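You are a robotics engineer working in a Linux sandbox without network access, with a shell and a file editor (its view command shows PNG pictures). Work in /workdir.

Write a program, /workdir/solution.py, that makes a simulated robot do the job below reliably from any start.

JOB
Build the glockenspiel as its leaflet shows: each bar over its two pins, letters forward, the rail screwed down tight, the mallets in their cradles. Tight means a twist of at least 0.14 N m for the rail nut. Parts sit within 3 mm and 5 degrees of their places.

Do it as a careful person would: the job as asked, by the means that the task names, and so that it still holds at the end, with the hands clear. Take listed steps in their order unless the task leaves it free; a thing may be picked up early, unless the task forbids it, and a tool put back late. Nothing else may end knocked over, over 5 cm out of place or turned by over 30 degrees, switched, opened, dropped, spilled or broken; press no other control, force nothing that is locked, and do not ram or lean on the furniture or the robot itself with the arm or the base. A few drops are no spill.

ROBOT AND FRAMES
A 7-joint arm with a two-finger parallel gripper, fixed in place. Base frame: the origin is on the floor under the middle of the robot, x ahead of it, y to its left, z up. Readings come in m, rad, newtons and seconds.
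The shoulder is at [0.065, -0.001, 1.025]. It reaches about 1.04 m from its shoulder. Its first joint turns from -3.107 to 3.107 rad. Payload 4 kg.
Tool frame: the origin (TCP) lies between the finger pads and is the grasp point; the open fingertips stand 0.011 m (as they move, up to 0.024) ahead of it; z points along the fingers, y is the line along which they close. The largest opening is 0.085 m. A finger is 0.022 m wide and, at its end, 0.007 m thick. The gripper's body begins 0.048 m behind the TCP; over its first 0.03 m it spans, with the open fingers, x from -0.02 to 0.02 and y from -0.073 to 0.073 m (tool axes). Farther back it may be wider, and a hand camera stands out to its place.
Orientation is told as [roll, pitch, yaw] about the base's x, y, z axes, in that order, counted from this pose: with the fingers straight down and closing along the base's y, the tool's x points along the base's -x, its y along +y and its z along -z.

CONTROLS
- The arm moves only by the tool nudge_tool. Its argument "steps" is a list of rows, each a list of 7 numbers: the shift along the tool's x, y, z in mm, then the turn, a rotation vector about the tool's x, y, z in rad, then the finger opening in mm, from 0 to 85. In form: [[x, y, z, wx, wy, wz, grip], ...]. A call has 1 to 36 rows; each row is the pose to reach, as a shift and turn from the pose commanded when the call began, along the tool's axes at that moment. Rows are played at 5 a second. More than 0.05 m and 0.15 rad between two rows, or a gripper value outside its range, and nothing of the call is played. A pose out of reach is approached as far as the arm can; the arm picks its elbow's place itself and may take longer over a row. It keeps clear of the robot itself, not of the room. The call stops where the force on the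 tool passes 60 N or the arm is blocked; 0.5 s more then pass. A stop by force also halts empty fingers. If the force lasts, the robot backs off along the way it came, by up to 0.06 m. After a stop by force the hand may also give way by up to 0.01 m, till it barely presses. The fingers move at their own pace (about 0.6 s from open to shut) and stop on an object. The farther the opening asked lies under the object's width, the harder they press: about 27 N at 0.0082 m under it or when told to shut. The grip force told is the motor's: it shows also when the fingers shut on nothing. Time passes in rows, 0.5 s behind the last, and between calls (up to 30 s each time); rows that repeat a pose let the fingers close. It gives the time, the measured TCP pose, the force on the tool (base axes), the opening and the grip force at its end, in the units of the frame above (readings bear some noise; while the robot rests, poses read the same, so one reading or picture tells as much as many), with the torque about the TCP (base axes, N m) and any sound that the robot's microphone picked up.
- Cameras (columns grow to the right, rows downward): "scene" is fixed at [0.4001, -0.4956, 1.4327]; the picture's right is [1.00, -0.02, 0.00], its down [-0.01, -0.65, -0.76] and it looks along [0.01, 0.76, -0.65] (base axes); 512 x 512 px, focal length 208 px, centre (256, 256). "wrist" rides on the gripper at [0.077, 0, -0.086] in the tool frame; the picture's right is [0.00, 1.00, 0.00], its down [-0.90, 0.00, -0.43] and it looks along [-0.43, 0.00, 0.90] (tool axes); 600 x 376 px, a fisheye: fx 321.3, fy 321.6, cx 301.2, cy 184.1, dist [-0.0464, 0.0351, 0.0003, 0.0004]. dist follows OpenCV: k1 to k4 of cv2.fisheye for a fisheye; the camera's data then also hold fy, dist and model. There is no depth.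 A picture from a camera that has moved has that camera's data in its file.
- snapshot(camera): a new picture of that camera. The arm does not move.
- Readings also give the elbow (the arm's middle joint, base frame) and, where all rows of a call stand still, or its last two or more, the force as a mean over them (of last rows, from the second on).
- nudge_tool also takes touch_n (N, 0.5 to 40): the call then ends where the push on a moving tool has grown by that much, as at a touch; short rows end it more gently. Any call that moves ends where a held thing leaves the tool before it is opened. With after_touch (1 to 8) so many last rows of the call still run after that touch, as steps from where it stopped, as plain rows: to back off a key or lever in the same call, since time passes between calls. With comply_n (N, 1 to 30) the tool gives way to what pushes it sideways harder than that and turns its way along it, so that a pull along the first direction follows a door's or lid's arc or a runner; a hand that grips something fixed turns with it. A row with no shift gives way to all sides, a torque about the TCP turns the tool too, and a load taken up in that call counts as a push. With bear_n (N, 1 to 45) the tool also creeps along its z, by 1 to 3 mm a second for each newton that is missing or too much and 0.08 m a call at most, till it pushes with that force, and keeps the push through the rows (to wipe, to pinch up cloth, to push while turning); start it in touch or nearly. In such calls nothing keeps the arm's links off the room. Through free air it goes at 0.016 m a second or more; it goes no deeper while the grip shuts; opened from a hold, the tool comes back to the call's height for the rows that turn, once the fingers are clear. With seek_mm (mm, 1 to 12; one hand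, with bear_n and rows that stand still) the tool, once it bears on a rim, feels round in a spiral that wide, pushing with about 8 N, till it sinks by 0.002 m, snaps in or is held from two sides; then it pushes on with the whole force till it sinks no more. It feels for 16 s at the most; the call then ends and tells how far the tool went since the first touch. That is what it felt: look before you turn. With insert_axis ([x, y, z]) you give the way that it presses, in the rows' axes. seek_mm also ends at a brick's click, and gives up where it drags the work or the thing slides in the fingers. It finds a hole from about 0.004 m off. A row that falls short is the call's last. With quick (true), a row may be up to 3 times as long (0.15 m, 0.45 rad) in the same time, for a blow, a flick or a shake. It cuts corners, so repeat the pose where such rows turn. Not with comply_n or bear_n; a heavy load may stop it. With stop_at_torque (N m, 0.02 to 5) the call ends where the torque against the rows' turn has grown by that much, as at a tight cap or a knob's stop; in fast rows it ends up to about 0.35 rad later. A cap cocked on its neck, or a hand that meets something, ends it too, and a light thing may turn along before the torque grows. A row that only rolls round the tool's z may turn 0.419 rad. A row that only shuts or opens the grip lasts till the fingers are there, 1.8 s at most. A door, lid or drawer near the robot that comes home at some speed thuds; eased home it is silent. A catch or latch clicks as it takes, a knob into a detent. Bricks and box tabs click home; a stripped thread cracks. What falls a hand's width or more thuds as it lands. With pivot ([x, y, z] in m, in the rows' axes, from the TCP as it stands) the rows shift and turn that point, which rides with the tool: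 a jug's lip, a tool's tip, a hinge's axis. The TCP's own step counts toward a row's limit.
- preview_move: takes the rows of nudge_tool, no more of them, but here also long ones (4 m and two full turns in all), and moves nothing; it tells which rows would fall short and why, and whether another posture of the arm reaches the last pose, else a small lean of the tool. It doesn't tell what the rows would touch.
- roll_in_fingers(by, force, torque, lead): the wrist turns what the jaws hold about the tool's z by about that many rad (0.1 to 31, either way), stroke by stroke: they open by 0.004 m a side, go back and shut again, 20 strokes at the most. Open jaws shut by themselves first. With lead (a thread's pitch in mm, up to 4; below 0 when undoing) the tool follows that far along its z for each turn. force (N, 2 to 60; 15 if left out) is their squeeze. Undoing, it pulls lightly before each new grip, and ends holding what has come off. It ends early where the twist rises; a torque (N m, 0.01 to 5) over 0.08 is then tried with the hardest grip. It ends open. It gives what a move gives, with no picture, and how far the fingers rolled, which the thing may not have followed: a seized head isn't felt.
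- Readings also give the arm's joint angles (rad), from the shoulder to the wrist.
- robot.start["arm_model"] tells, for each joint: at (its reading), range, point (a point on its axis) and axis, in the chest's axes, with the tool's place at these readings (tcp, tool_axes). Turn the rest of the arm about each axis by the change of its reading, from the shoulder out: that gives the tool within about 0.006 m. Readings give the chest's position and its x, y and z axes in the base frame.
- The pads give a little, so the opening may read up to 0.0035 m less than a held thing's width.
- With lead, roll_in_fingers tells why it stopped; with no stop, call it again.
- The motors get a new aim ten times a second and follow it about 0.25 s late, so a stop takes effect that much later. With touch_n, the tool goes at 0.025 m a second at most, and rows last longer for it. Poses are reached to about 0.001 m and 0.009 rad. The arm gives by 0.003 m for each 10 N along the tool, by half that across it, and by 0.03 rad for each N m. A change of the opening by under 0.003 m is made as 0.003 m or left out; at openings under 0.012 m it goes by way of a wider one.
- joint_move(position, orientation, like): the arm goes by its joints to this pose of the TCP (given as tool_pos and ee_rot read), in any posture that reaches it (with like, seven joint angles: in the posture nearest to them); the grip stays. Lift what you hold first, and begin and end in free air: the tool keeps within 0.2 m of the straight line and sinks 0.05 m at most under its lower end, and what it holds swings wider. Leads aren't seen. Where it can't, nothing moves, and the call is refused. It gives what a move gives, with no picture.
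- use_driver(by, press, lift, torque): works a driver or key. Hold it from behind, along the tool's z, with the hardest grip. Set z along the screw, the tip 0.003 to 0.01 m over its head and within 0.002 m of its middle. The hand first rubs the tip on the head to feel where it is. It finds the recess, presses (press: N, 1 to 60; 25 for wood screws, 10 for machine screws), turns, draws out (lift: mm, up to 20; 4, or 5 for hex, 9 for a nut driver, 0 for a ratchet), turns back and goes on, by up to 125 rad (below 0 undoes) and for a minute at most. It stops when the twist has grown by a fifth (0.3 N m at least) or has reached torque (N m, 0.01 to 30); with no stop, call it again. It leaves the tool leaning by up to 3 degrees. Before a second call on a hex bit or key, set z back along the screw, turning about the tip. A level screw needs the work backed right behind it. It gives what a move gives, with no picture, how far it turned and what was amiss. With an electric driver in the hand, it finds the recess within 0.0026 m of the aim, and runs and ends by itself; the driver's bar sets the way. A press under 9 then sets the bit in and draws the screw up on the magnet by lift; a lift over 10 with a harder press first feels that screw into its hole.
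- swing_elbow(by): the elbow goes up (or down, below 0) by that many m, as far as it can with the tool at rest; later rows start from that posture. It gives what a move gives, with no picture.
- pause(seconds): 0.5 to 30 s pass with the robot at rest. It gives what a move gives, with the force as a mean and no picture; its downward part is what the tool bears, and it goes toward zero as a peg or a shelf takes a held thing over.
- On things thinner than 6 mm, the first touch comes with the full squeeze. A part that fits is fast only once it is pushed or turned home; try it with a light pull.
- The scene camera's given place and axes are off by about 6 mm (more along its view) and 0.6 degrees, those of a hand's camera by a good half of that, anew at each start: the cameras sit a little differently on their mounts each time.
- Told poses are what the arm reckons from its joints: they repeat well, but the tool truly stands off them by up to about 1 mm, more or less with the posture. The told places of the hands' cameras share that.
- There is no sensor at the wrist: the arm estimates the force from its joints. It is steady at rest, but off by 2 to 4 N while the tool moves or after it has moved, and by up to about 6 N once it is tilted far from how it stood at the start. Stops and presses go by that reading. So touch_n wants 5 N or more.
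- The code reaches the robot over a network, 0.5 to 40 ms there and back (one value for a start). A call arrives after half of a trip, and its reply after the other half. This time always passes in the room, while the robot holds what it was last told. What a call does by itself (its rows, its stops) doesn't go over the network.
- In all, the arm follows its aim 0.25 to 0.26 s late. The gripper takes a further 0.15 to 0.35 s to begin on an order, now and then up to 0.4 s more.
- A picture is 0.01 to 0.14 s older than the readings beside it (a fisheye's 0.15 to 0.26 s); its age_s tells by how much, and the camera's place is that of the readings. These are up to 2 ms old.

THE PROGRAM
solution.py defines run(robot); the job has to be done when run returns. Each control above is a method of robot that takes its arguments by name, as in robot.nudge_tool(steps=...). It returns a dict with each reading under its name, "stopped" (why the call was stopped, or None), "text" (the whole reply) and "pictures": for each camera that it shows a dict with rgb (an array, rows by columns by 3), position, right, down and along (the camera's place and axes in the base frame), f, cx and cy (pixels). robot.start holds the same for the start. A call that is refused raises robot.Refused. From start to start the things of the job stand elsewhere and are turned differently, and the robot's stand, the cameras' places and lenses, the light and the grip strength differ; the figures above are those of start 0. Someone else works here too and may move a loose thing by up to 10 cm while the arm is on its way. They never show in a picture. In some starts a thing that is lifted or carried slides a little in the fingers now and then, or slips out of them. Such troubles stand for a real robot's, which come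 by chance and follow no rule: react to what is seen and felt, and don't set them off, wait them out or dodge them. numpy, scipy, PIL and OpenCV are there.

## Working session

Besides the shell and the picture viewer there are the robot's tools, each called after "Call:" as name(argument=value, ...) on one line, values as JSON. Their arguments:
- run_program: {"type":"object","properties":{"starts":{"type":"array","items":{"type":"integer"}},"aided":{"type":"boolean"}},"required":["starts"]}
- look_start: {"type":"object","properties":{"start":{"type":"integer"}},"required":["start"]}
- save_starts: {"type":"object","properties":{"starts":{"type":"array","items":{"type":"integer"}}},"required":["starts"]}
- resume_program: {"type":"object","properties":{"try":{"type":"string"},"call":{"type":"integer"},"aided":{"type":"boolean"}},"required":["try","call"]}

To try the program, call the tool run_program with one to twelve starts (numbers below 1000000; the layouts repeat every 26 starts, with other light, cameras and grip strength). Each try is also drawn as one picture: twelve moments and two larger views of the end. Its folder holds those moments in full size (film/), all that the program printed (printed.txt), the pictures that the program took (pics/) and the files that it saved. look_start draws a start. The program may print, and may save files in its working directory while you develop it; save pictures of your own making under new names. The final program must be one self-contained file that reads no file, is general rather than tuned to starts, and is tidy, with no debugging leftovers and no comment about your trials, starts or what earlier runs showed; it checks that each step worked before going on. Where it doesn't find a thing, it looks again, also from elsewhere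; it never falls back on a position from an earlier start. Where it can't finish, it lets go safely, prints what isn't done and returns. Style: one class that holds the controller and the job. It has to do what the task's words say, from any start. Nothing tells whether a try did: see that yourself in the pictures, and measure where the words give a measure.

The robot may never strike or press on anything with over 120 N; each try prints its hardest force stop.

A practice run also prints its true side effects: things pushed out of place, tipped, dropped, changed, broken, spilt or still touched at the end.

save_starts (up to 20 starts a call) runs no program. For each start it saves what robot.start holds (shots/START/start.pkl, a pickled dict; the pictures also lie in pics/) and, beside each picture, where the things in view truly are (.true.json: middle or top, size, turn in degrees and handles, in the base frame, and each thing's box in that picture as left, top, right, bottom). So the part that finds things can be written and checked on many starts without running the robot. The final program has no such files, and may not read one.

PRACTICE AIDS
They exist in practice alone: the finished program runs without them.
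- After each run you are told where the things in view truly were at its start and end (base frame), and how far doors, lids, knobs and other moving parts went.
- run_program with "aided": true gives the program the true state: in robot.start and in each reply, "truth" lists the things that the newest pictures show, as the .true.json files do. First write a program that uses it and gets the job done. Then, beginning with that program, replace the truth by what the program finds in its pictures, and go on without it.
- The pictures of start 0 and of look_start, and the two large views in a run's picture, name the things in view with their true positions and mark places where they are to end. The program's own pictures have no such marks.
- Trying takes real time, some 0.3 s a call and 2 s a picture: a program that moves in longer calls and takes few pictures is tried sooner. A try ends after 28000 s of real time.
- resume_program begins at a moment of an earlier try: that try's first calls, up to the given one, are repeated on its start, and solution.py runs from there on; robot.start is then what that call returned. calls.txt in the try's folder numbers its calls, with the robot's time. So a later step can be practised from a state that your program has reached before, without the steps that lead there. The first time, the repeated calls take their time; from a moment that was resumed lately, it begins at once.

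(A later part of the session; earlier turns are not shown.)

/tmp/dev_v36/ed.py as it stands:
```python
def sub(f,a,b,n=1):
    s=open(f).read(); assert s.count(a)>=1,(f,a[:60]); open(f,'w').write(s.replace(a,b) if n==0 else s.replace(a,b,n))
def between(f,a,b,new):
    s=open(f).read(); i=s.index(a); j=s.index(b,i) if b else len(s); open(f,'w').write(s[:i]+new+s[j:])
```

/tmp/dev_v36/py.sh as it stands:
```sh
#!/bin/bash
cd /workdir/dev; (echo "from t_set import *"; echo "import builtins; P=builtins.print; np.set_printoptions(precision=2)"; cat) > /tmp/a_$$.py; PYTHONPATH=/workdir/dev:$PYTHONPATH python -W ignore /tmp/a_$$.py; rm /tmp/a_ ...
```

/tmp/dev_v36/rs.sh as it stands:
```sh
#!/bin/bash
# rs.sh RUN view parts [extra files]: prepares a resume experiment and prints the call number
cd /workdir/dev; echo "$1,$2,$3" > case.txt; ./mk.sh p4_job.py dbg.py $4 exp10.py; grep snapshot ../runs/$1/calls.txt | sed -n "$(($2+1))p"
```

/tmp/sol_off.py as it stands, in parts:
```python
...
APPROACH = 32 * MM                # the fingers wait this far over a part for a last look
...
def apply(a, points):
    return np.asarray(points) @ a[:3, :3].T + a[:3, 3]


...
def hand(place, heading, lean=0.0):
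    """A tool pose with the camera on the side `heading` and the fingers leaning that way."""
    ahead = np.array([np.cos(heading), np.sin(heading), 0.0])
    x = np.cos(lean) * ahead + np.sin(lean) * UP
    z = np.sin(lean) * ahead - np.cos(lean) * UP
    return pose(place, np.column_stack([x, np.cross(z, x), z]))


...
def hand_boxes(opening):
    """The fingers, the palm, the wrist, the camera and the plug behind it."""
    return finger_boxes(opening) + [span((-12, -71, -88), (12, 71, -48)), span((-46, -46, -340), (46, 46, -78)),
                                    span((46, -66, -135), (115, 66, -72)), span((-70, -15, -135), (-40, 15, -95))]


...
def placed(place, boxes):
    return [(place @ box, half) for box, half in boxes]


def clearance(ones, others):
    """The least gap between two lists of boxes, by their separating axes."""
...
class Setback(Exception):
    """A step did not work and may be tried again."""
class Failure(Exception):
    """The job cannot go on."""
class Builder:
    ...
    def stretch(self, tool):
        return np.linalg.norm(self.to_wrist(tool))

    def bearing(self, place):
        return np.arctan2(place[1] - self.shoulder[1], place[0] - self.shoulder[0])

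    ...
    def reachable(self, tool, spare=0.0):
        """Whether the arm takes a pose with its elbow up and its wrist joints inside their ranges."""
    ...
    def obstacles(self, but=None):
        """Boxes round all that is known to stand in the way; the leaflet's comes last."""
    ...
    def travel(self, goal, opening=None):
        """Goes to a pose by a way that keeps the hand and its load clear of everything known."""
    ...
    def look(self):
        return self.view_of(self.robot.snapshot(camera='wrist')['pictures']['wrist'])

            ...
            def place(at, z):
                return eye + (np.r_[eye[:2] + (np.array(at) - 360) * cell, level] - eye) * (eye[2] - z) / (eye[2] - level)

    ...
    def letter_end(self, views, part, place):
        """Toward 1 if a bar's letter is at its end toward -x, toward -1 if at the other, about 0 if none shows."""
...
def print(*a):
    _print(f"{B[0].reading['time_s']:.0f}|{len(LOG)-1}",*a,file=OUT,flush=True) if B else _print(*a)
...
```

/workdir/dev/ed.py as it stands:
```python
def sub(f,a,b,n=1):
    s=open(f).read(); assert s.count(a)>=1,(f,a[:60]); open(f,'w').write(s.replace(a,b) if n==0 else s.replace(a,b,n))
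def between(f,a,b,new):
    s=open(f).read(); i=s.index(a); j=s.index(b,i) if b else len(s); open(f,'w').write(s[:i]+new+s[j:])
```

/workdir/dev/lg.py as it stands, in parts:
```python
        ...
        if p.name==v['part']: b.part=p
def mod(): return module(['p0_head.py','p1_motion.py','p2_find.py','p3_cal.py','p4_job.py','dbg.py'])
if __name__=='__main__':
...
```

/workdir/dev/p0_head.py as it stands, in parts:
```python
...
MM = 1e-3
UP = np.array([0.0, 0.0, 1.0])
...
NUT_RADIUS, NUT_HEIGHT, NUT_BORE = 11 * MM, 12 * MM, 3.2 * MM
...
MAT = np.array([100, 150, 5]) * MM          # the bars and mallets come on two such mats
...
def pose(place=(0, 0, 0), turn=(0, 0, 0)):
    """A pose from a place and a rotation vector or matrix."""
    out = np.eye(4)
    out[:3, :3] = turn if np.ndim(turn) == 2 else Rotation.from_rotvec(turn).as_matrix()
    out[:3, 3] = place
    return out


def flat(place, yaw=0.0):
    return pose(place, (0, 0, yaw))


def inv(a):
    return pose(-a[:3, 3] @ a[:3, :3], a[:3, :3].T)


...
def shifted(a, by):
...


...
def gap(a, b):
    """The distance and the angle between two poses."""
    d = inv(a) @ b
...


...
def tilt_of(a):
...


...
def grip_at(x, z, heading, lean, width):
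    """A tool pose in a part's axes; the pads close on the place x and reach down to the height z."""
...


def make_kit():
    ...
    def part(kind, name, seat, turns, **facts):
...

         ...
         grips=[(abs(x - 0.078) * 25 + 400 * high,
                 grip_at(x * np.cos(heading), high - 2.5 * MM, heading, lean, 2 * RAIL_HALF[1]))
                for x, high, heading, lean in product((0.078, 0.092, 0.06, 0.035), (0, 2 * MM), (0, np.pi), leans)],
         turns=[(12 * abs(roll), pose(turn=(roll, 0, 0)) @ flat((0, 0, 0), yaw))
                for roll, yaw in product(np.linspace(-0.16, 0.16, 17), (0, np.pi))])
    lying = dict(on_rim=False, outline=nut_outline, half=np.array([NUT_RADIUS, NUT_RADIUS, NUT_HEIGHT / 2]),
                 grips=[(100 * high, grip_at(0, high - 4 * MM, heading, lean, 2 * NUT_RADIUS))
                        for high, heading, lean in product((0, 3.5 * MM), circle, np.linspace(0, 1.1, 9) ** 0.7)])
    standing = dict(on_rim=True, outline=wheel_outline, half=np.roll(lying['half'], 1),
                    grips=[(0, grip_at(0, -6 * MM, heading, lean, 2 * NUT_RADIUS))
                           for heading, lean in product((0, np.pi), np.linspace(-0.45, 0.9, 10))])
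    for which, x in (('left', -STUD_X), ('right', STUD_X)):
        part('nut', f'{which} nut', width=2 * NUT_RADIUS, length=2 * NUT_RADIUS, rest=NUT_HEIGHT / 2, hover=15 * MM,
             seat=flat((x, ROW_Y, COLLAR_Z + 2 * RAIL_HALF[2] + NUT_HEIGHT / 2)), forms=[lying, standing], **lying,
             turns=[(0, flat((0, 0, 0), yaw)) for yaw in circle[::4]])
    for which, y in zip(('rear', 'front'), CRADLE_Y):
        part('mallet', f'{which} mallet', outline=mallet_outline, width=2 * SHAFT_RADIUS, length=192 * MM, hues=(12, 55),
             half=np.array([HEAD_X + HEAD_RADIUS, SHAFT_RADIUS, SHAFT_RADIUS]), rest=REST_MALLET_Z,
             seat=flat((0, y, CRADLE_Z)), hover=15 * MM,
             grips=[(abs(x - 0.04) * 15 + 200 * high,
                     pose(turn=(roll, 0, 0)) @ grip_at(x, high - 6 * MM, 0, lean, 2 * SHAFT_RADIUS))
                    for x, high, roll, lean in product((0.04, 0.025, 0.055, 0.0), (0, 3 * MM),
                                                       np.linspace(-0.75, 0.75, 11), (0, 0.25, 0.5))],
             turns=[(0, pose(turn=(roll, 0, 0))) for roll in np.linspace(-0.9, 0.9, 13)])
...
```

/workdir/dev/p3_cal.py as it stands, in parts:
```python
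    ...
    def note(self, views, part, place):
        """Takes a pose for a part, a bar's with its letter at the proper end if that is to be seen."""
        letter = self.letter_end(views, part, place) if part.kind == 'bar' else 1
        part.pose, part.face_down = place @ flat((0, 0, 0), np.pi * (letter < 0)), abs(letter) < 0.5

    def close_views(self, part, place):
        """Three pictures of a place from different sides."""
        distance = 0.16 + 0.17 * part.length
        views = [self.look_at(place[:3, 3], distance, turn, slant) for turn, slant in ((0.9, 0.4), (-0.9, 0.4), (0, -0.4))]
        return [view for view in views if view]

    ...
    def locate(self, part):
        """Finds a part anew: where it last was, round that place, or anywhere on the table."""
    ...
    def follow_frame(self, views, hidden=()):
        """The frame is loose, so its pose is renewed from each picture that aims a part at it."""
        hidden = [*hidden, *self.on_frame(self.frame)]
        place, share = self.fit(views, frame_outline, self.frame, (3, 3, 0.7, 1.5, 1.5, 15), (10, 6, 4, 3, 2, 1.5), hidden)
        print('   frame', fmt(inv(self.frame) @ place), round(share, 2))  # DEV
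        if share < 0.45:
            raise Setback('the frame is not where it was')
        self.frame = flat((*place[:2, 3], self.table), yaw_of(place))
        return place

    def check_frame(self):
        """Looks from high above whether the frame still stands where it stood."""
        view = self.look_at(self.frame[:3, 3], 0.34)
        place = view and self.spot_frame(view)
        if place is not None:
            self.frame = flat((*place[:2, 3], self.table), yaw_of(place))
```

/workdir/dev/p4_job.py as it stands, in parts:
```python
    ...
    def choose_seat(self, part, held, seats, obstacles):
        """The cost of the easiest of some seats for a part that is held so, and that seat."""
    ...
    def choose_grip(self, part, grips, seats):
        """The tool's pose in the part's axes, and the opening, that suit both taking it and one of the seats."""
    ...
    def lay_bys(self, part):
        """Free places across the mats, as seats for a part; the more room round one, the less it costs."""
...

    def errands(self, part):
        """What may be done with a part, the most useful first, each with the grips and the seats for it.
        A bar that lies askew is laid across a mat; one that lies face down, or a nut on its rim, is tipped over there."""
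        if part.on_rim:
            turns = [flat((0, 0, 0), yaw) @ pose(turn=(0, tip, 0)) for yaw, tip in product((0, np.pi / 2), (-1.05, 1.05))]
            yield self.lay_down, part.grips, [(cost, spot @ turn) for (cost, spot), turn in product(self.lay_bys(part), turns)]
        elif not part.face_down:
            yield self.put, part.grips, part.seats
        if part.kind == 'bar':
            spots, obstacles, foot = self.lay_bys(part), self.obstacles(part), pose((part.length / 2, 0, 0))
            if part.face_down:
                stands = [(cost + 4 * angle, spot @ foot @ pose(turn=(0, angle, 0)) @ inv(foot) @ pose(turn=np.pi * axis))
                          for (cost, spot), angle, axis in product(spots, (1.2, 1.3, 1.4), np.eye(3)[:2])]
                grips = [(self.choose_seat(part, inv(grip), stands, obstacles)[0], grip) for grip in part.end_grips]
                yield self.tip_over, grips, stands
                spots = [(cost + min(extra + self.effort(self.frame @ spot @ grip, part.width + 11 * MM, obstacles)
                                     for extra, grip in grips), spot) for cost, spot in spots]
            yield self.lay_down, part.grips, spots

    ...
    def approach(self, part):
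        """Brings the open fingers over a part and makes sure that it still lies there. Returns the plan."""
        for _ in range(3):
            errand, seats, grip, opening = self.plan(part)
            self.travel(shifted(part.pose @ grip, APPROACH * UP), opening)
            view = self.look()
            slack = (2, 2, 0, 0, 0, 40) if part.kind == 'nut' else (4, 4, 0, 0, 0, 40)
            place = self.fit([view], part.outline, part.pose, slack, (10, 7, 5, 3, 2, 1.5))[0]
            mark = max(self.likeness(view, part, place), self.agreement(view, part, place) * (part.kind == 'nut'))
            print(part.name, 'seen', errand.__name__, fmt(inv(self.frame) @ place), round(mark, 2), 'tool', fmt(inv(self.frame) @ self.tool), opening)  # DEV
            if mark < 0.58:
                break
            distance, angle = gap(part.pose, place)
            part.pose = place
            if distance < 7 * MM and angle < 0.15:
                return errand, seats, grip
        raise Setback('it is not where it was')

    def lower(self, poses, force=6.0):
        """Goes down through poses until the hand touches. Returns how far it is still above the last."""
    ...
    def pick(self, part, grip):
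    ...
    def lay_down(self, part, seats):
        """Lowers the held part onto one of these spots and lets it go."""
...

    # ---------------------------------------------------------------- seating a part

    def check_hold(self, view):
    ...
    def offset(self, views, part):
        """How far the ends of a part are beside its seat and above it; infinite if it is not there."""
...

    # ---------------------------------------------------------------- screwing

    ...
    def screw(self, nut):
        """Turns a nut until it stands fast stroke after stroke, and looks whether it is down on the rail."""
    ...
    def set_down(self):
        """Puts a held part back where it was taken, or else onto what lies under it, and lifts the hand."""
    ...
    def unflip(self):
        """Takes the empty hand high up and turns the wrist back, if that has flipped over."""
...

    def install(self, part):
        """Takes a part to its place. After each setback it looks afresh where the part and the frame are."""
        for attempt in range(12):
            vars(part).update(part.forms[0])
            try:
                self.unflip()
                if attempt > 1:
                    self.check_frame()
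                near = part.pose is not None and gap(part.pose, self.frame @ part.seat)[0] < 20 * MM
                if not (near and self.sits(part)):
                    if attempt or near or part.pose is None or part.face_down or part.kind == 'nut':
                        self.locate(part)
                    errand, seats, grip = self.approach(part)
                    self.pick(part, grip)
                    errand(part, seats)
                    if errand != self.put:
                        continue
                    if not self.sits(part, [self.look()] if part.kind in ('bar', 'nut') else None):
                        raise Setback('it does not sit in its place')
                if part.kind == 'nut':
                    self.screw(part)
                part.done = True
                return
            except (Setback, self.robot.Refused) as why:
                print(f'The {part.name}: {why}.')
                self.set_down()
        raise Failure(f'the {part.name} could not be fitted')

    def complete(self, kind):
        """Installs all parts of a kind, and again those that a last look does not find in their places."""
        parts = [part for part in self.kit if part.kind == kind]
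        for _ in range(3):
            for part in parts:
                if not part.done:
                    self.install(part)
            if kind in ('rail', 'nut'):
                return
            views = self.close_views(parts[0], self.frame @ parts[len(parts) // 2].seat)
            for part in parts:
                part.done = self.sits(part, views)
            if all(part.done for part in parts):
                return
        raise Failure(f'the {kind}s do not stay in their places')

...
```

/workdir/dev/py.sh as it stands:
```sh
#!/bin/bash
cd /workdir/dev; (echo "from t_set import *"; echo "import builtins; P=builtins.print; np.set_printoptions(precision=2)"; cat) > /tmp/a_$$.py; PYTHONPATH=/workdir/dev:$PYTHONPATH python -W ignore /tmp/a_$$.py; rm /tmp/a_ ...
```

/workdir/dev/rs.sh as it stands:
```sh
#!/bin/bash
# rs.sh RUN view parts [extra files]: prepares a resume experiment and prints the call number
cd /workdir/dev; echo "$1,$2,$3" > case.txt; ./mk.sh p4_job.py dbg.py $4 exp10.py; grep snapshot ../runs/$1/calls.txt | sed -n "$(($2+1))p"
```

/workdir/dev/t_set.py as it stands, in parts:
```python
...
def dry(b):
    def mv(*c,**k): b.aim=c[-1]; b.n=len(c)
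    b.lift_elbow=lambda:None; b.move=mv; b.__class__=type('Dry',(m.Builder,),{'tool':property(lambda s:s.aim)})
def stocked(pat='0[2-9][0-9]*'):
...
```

View /workdir/v/a.png

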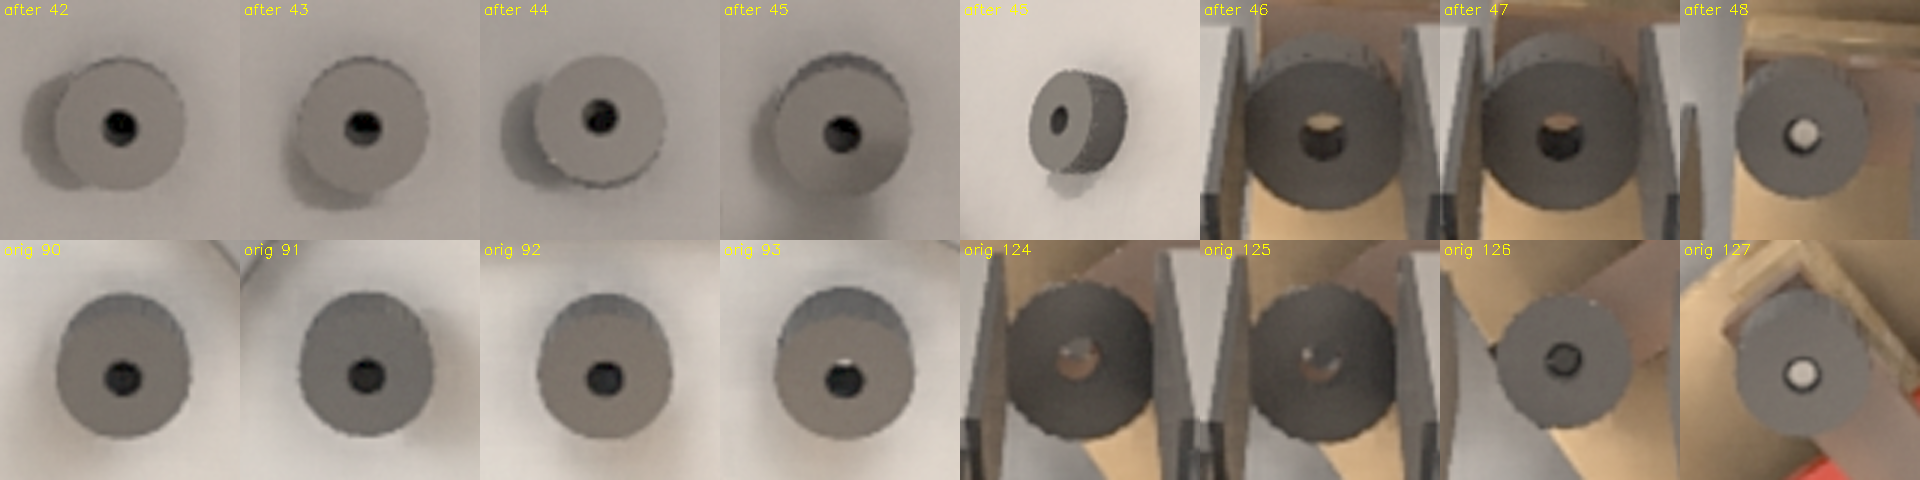

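```bash
cd /workdir/dev && python - <<'E'
from ed import *
sub('p0_head.py',"forms=[lying, standing], **lying,\n","forms=[lying, standing], **lying,\n             end_grips=[(0, grip_at(0, -4 * MM, 0, lean, 2 * NUT_RADIUS)) for lean in (0.9, 1.0, 1.1)],\n")
sub('p0_head.py',"standing = dict(on_rim=True, outline","standing = dict(on_rim=True, face_down=False, outline")
between('p3_cal.py',"        letter = self.letter_end(","    def close_views",'''        part.pose = place
        if part.kind == 'bar':
            letter = self.letter_end(views, part, place)
            part.pose, part.face_down = place @ flat((0, 0, 0), np.pi * (letter < 0)), abs(letter) < 0.5

''')
between('p4_job.py',"    def errands(self, part):","        if part.kind == 'bar':\n            spots",'''    def errands(self, part):
        """What may be done with a part, the most useful first, each with the grips and the seats for it.
        A bar that lies askew is laid across a mat; what lies the wrong way up is turned over there."""
        if not part.face_down and not part.on_rim:
            yield self.put, part.grips, part.seats
        elif part.kind == 'nut':
            spots, tip = self.lay_bys(part), pose(turn=(0, -1.05, 0))
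            if part.face_down:
                part.pose, tip = flat(part.pose[:3, 3], self.bearing(part.pose[:3, 3])), pose(5 * MM * UP, (0, 1.35, 0))
            yield self.roll_over, part.grips if part.on_rim else part.end_grips, [
                (cost, spot @ flat((0, 0, 0), yaw) @ tip) for (cost, spot), yaw in product(spots, (0, np.pi / 2))]
            yield self.lay_down, part.grips, spots
''')
sub('p4_job.py','''    # ---------------------------------------------------------------- seating a part
''','''    def roll_over(self, nut, seats):
        """Sets a nut that is upside down on its rim, or one that stands on its rim with its +x face up."""
        self.lay_down(nut, seats)
        top = -nut.pose[:3, 2]
        vars(nut).update(nut.forms[not nut.on_rim], pose=flat(nut.pose[:3, 3], np.arctan2(top[1], top[0])))

    # ---------------------------------------------------------------- seating a part
''')
between('p4_job.py',"        if share < 0.45:\n            return np.inf, np.inf","    # ---------------------------------------------------------------- screwing",'''        if share < 0.45:
            return np.inf, np.inf
        part.pose = place
        return np.linalg.norm(errors[:, :2], axis=1).max(), errors[:, 2].max()

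    def sits(self, part, views=None):
        """Whether a part lies in its place; a nut may still stand high on its stud."""
        beside, above = self.offset(views or self.close_views(part, self.frame @ part.seat), part)
        return beside < 2.2 * MM and above < {'nut': 9.5, 'mallet': 6.5}.get(part.kind, 3.5) * MM

    def height(self, part):
        """How far over its seat a part was last seen."""
        return (part.pose - self.frame @ part.seat)[2, 3]

''')
between('p4_job.py',"    def install(self, part):","    def complete(",'''    def install(self, part):
        """Takes a part to its place. After each setback it looks afresh where the part and the frame are."""
        for attempt in range(16):
            try:
                self.unflip()
                if attempt > 1:
                    self.check_frame()
                near = part.pose is not None and gap(part.pose, self.frame @ part.seat)[0] < 20 * MM
                seated = near and self.sits(part)
                if not seated and (attempt or near or part.pose is None or part.face_down or part.kind == 'nut'):
                    self.locate(part)
                if not seated or part.face_down:
                    errand, seats, grip = self.approach(part)
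                    self.pick(part, grip)
                    errand(part, seats)
                    if errand != self.put:
                        continue
                    self.check_seat(part)
                if part.kind == 'nut':
                    self.screw(part)
                part.done = True
                return
            except (Setback, self.robot.Refused) as why:
                print(f'The {part.name}: {why}.')
                self.set_down()
        raise Failure(f'the {part.name} could not be fitted')

''')
between('p4_job.py',"    def height(self, part):","    # ---------------------------------------------------------------- screwing",'''    def check_seat(self, part):
        """Looks at a part that has just been let go. A nut has to rest on the start of the thread."""
        if not self.sits(part, [self.look()] if part.kind == 'bar' else None):
            raise Setback('it does not sit in its place')
        if part.kind == 'nut' and (part.pose - self.frame @ part.seat)[2, 3] < 3 * MM:
            part.face_down = True
            raise Setback('it slides over the thread this way up')

''')
E
./py.sh <<'E'
import time
m.print=lambda *a:None
for run,b,L in stocked('04[16]*'):
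    out=run
    for q in b.kit[:9]: q.done=True
    for p in b.kit[9:11]:
        p.pose=b.frame@p.seat; p.face_down=True
        for step in range(3):
            for errand,grips,seats in b.errands(p):
                way=b.choose_grip(p,grips,seats)
                if way: break
            if not way: out+=' NONE'; break
            out+=f' {errand.__name__[:4]}'
            if errand==b.put: break
            c,s=b.choose_seat(p,inv(way[0]),seats,b.obstacles(p)); t0=p.pose@way[0]; t1=b.frame@s@way[0]
            out+=f"({tilt_of(t0):.1f},{tilt_of(t1):.1f},{c:.1f})"
            try: b.aim=shifted(t0,20*MM*UP); b.part,b.held=p,inv(way[0]); b.travel(shifted(t1,20*MM*UP))
            except m.Setback: out+='NOWAY'
            b.part=None; p.pose=b.frame@s
            if errand==b.roll_over:
                top=-p.pose[:3,2]; vars(p).update(p.forms[not p.on_rim]); p.pose=flat(np.r_[p.pose[:2,3],b.table+MAT[2]+p.half[2]],np.arctan2(top[1],top[0]))
        p.done=True; out+=' |'
    P(out)
E
```

```text
046_start63 lay_(0.0,0.0,0.7) lay_(0.0,0.0,0.7) lay_(0.0,0.0,0.7) | lay_(0.2,0.2,0.9) lay_(0.2,0.2,1.0) lay_(0.2,0.2,1.0) |
046_start51 lay_(0.0,0.0,0.8) lay_(0.0,0.0,0.7) lay_(0.0,0.0,0.7) | lay_(0.2,0.2,0.9) lay_(0.2,0.2,1.0) lay_(0.2,0.2,1.0) |
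046_start49 lay_(0.0,0.0,0.7) lay_(0.0,0.0,0.7) lay_(0.0,0.0,0.7) | lay_(0.2,0.2,0.9) lay_(0.2,0.2,0.9) lay_(0.2,0.2,1.0) |
046_start48 lay_(0.0,0.0,0.7) lay_(0.0,0.0,0.8) lay_(0.0,0.0,0.8) | lay_(0.0,0.0,0.7) lay_(0.0,0.0,0.8) lay_(0.0,0.0,0.8) |
046_start47 lay_(0.0,0.0,0.7) lay_(0.0,0.0,0.8) lay_(0.0,0.0,0.7) | lay_(0.0,0.0,0.7) lay_(0.0,0.0,0.7) lay_(0.0,0.0,0.7) |
046_start46 lay_(0.0,0.0,0.8) lay_(0.0,0.0,0.8) lay_(0.0,0.0,0.8) | lay_(0.0,0.0,0.7) lay_(0.0,0.0,0.8) lay_(0.0,0.0,0.8) |
041_start52 lay_(0.0,0.0,0.7) lay_(0.0,0.0,0.7) lay_(0.0,0.0,0.7) | lay_(0.0,0.0,0.7) lay_(0.0,0.0,0.7) lay_(0.0,0.0,0.7) |
041_start44 lay_(0.0,0.0,0.7) lay_(0.0,0.0,0.8) lay_(0.0,0.0,0.8) | lay_(0.2,0.2,0.9) lay_(0.2,0.2,1.0) lay_(0.2,0.2,1.0) |
041_start43 lay_(0.0,0.0,0.7) lay_(0.0,0.0,0.7) lay_(0.0,0.0,0.7) | lay_(0.2,0.2,0.9) lay_(0.0,0.0,0.7) lay_(0.0,0.0,0.7) |
041_start42 lay_(0.2,0.2,1.0) lay_(0.2,0.2,1.0) lay_(0.2,0.2,1.0) | lay_(0.4,0.4,1.1) lay_(0.4,0.4,1.1) lay_(0.4,0.4,1.1) |
041_start41 lay_(0.0,0.0,0.7) lay_(0.0,0.0,0.7) lay_(0.0,0.0,0.8) | lay_(0.2,0.2,1.0) lay_(0.0,0.0,0.8) lay_(0.0,0.0,0.8) |
041_start19 lay_(0.0,0.0,0.7) lay_(0.0,0.0,0.7) lay_(0.0,0.0,0.7) | lay_(0.0,0.0,0.7) lay_(0.0,0.0,0.7) lay_(0.0,0.0,0.7) |
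```

```bash
cd /workdir/dev && ./py.sh <<'E'
m.print=lambda *a:None
run,b,L=next(stocked('041_start19'))
for q in b.kit[:9]: q.done=True
for p,pl in ((b.kit[9],None),(b.kit[10],None),(b.kit[9],b.mats[0]@pose((0,0.04,0.011))),(b.kit[9],b.mats[1]@pose((0,0.04,0.011)))):
    p.pose=b.frame@p.seat if pl is None else pl; p.face_down=True
    errand,grips,seats=next(b.errands(p)); ob=b.obstacles(p)
    for _,g in grips:
        t=p.pose@g
        P(b.reachable(t),round(b.stretch(t),2),[round(clearance([x],ob[:-1])*1e3) for x in placed(t,hand_boxes(0.03))],'seat',round(b.choose_seat(p,inv(g),seats,ob)[0],2),sum(b.reachable(b.frame@s@g) for _,s in seats),len(seats))
E
```

```text
False 0.36 [3, 10, 34, 2, 7, 34, 55, 47, 96, 44] seat 1.13 192 336
False 0.35 [3, 10, 34, 2, 6, 32, 49, 37, 91, 31] seat 1.02 213 336
False 0.34 [3, 10, 35, 2, 6, 28, 43, 26, 90, 24] seat 0.92 241 336
False 0.43 [2, 7, 22, 2, 9, 31, 46, 47, 96, 44] seat 1.13 192 336
False 0.42 [2, 6, 18, 2, 9, 27, 40, 37, 91, 35] seat 1.02 213 336
False 0.4 [2, 6, 14, 2, 9, 23, 34, 26, 88, 23] seat 0.92 241 336
False 0.32 [4, 9, 23, 4, 9, 24, 37, 29, 98, 21] seat 1.13 192 336
False 0.31 [4, 8, 18, 4, 8, 20, 31, 21, 93, 8] seat 1.02 213 336
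False 0.3 [4, 8, 13, 4, 8, 16, 25, 11, 87, -5] seat 0.92 241 336
False 0.44 [4, 9, 24, 4, 9, 14, 37, 29, 87, 22] seat 1.13 192 336
False 0.43 [4, 8, 20, 4, 8, 11, 31, 19, 85, 13] seat 1.02 213 336
False 0.42 [4, 8, 16, 4, 8, 7, 25, 8, 80, 1] seat 0.92 241 336
```

```bash
cd /workdir/dev && python - <<'E'
from ed import *
between('p4_job.py',"        elif part.kind == 'nut':\n            spots, tip","        if part.kind == 'bar':\n            spots",'''        elif part.kind == 'nut':
            spots = self.lay_bys(part)
            tip = pose(turn=(0, -1.05, 0)) if part.on_rim else pose(5 * MM * UP, (0, 1.35, 0))
            stands = [(cost, spot @ flat((0, 0, 0), yaw) @ tip) for (cost, spot), yaw in product(spots, (0, np.pi / 2))]
            if part.on_rim:
                yield self.roll_over, part.grips, stands
            for side in (1.4, -1.4, 1.0, -1.0, 2.0, -2.0) if part.face_down else ():
                part.pose = flat(part.pose[:3, 3], self.bearing(part.pose[:3, 3]) + side)
                yield self.roll_over, part.end_grips, stands
            yield self.lay_down, part.grips, spots
''')
E
cat > t_roll.txt <<'E'
m.print=lambda *a:None
for run,b,L in stocked('04[16]*'):
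    out=run
    for q in b.kit[:9]: q.done=True
    for p in b.kit[9:11]:
        p.pose=b.frame@p.seat; p.face_down=True
        for step in range(4):
            for errand,grips,seats in b.errands(p):
                way=b.choose_grip(p,grips,seats)
                if way: break
            if not way: out+=' NONE'; break
            out+=f' {errand.__name__[:4]}'
            if errand==b.put: break
            c,s=b.choose_seat(p,inv(way[0]),seats,b.obstacles(p)); t0=p.pose@way[0]; t1=b.frame@s@way[0]
            out+=f"({tilt_of(t0):.1f},{tilt_of(t1):.1f},{c:.1f})"
            try:
                b.aim=hand(apply(b.frame,(0,-0.05,0.2)),0.5); b.travel(shifted(t0,APPROACH*UP),way[1])
                b.aim=shifted(t0,20*MM*UP); b.part,b.held=p,inv(way[0]); b.travel(shifted(t1,20*MM*UP))
            except m.Setback: out+='NOWAY'
            b.part=None; p.pose=b.frame@s
            if errand==b.roll_over:
                top=-p.pose[:3,2]; vars(p).update(p.forms[not p.on_rim]); p.pose=flat(np.r_[p.pose[:2,3],b.table+MAT[2]+p.half[2]],np.arctan2(top[1],top[0]))
        p.done=True; out+=' |'
    P(out)
E
./py.sh < t_roll.txt
```

```text
Traceback (most recent call last):
  File "/tmp/a_10281.py", line 19, in <module>
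    b.aim=hand(apply(b.frame,(0,-0.05,0.2)),0.5); b.travel(shifted(t0,APPROACH*UP),way[1])
                                                  ~~~~~~~~^^^^^^^^^^^^^^^^^^^^^^^^^^^^^^^^
  File "/tmp/sol_off.py", line 570, in travel
    self.set_fingers(opening)
    ~~~~~~~~~~~~~~~~^^^^^^^^^
  File "/tmp/sol_off.py", line 479, in set_fingers
    self.play([self.aim] * 2, opening)
    ~~~~~~~~~^^^^^^^^^^^^^^^^^^^^^^^^^
  File "/tmp/sol_off.py", line 453, in play
    self.reading = self.robot.nudge_tool(steps=rows, **options)
                   ^^^^^^^^^^^^^^^^^^^^^
AttributeError: 'Dummy' object has no attribute 'nudge_tool'
```

```bash
cd /workdir/dev && sed -i 's/b.lift_elbow=lambda:None; b.move=mv;/b.lift_elbow=lambda:None; b.move=mv; b.set_fingers=lambda o:setattr(b,"opening",o);/' t_set.py && ./py.sh < t_roll.txt | sed -n '1,2p;7,12p'
```

```text
046_start63 roll(1.1,0.3,0.9) roll(0.3,0.8,1.5) put | roll(0.9,0.5,1.2) roll(0.6,0.5,1.2) put |
046_start51 roll(0.9,0.5,1.2) roll(0.9,0.2,0.8) put | roll(0.9,0.5,1.2) roll(0.9,0.2,0.8) put |
041_start52 roll(1.0,0.4,1.0) lay_(0.0,0.0,0.7) roll(0.5,0.6,1.4) put | roll(0.9,0.5,1.2) roll(0.6,0.5,1.2) put |
041_start44 roll(0.9,0.4,1.2) roll(0.8,0.3,1.1) put | roll(0.9,0.4,1.2) roll(0.8,0.3,1.1) put |
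041_start43 roll(1.0,0.4,1.0) lay_(0.0,0.0,0.8) roll(0.6,0.5,1.1) put | roll(0.9,0.5,1.1) lay_(0.0,0.0,0.8) roll(0.6,0.5,1.1) put |
041_start42 roll(1.0,0.4,1.2) roll(0.0,1.1,1.8) put | roll(1.0,0.4,1.2) roll(0.0,1.1,1.8) put |
041_start41 roll(0.9,0.5,1.2) roll(0.9,0.2,0.8) put | roll(0.9,0.5,1.2) roll(0.9,0.2,0.8) put |
041_start19 roll(1.0,0.4,1.0) lay_(0.0,0.0,0.7) roll(0.3,0.8,1.5) put | roll(0.9,0.5,1.1) lay_(0.0,0.0,0.7) roll(0.3,0.8,1.5) put |
```

```bash
cd /workdir/dev && ./rs.sh 047_start63 45 "left nut"; head -2 ../runs/047_start63/calls.txt; grep -n "snapshot" ../runs/047_start63/calls.txt | sed -n '1,2p;140,142p'; grep -c . ../runs/047_start63/calls.txt; grep " 71[0-9]\.[0-9] s" ../runs/047_start63/calls.txt
```

```text
141 224.4 s snapshot
1 6.0 s joint_move
2 7.1 s nudge_tool
3:3 7.1 s snapshot
5:5 9.4 s snapshot
428:428 706.2 s snapshot
432:432 713.2 s snapshot
438:438 724.8 s snapshot
2581
430 710.5 s nudge_tool
431 713.2 s nudge_tool
432 713.2 s snapshot
433 714.1 s nudge_tool
434 716.0 s nudge_tool
435 717.4 s nudge_tool
436 718.9 s nudge_tool
```

Call:
resume_program(try="047_start63", call=432, aided=true)

```text
start 63: the program ran to its end; ended at 1173 s after 282 calls; force stops 0; side effects: none; picture: runs/048_start63/film.png
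truly, at the start (base frame, m): glockenspiel frame middle [0.589, 0.305, 0.756], turned -47.0 degrees; tone bar middle [0.314, 0.43, 0.742], turned -45.0 degrees; tone bar middle [0.785, -0.053, 0.742], turned -46.0 degrees; tone bar middle [0.677, 0.059, 0.742], turned -46.0 degrees; tone bar middle [0.24, 0.503, 0.742], turned -45.0 degrees; tone bar middle [0.713, 0.022, 0.742], turned -46.0 degrees; tone bar middle [0.351, 0.393, 0.742], turned -45.0 degrees; tone bar middle [0.749, -0.015, 0.742], turned -46.0 degrees; tone bar middle [0.277, 0.467, 0.742], turned -45.0 degrees; keeper rail middle [0.487, 0.155, 0.729], turned -54.0 degrees; mallet middle [0.425, 0.574, 0.744], turned -45.0 degrees; mallet middle [0.863, 0.126, 0.744], turned -46.0 degrees; rail nut middle [0.18, 0.402, 0.731], turned 14.0 degrees; parts rest middle [0.338, 0.491, 0.738], turned -45.0 degrees; c six piano key middle [0.086, 0.676, 0.794], turned to -0.0 degrees (shut 0.0, open 3.0); b five piano key middle [0.064, 0.684, 0.794], turned to -0.0 degrees (shut 0.0, open 3.0)
truly, at the end (base frame, m): glockenspiel frame middle [0.589, 0.305, 0.756], turned -47.0 degrees; tone bar middle [0.534, 0.402, 0.759], turned -47.0 degrees; tone bar middle [0.556, 0.382, 0.759], turned -47.0 degrees; tone bar middle [0.579, 0.36, 0.759], turned -47.0 degrees; tone bar middle [0.602, 0.339, 0.759], turned -47.0 degrees; tone bar middle [0.624, 0.318, 0.759], turned -47.0 degrees; tone bar middle [0.647, 0.296, 0.759], turned -47.0 degrees; tone bar middle [0.668, 0.274, 0.759], turned -47.0 degrees; tone bar middle [0.691, 0.253, 0.759], turned -47.0 degrees; keeper rail middle [0.638, 0.351, 0.772], turned 133.0 degrees; mallet middle [0.419, 0.58, 0.744], turned -45.0 degrees; mallet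 middle [0.863, 0.126, 0.744], turned -46.0 degrees; rail nut middle [0.538, 0.458, 0.782], turned -127.0 degrees; rail nut middle [0.878, 0.221, 0.731], turned 93.0 degrees; parts rest middle [0.338, 0.491, 0.738], turned -45.0 degrees; glockenspiel leaflet middle [0.757, 0.474, 0.858], turned -46.0 degrees
truly, parts that move: c six piano key turns from 0 (shut) to 3 (open) degrees: -0 at the start, -0 to -0 on the way, -0 at the end; b five piano key turns from 0 (shut) to 3 (open) degrees: -0 at the start, -0 to -0 on the way, -0 at the end; a sharp five piano key turns from 0 (shut) to 3 (open) degrees: -0 at the start, -0 to -0 on the way, -0 at the end; g sharp five piano key turns from 0 (shut) to 3 (open) degrees: -0 at the start, -0 to -0 on the way, -0 at the end
```

```bash
cd /workdir/dev && cat > tl.sh <<'E'
#!/bin/bash
# tl.sh RUN from to [width]
awk -F'|' -v a=${2:-0} -v b=${3:-9999} '{split($2,x," "); if (x[1]>=a && x[1]<=b) print $2}' /workdir/runs/$1/dev.txt | grep -v "   frame\|  hold\|ELBOW\|gripped" | sed 's/  */ /g; s/\[ /[/g; s/ 0.0 \(0.0 \)*/ .. /g; s/\([0-9][0-9]\)\.[0-9]*/\1/g; s/-0\. /0 /g; s/the arm stopped on its way: //' | cut -c1-${4:-130}
E
chmod +x tl.sh; ./tl.sh 048_start63
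```

```text
2 left nut examined [331 -24 11 ] [0. 0. -13] [0.97]
3 left nut seen put [331 -24 11 ] [0. 0 -13] 0.93 tool [330 -25 65] [-179 -14 50] 0.035
5 sink 0.2 [0.38 0.3 7.24] [-0.04 0.26 -0.18] 
8 sits left nut 3 [0.65 -0.04 0 ] [-0.88 -1.49 0.01] 0.84
8 The left nut: it slides over the thread this way up.
11 sits left nut 3 [0.7 0. 0.21] [-0.9 -1.32 0.01] 0.82
12 left nut seen roll_over [-145 67 57] [0. 0 171] 0.94 tool [-127 64 106] [-179 -62 170] 0.035
12 laid t 789 tool [-292 -12 37] [180 14 106] F [1.5, 0.6, 1.4] T [-0.1, 0.07, -0.07] w 0.0203 23 []
16 left nut examined [-288 -23 16 ] [0 0 -73] [0.97]
17 left nut seen roll_over [-288 -23 16 ] [0 0 -73] 1.0 tool [-288 -24 68] [179 -17 106 ] 0.035
17 laid t 822 tool [-345 -44 29] [179 43 -177] F [1.0, -1.6, 5.9] T [0.08, 0.24, -0.17] w 0.0203 23 []
21 left nut examined [-332 -44 11 ] [0. 0. 1.31] [0.97]
22 left nut seen put [-332 -44 11 ] [0. 0. 1.13] 1.0 tool [-332 -44 63] [-179 0. 110] 0.035
24 sink 0.4 [0.13 0.36 7.4 ] [-0.23 0.16 0.07] 
27 sits left nut 3 [-0.04 -0.05 6.1 ] [-1.32 1.4 -0.01] 0.83
27 screw 2.2 7.4 .. 0.8 -0.3S -0.3S 1.3S
30 sits left nut 3 [0.08 -0.08 -0.04] [-2. 0.5 -0.01] 0.9
```

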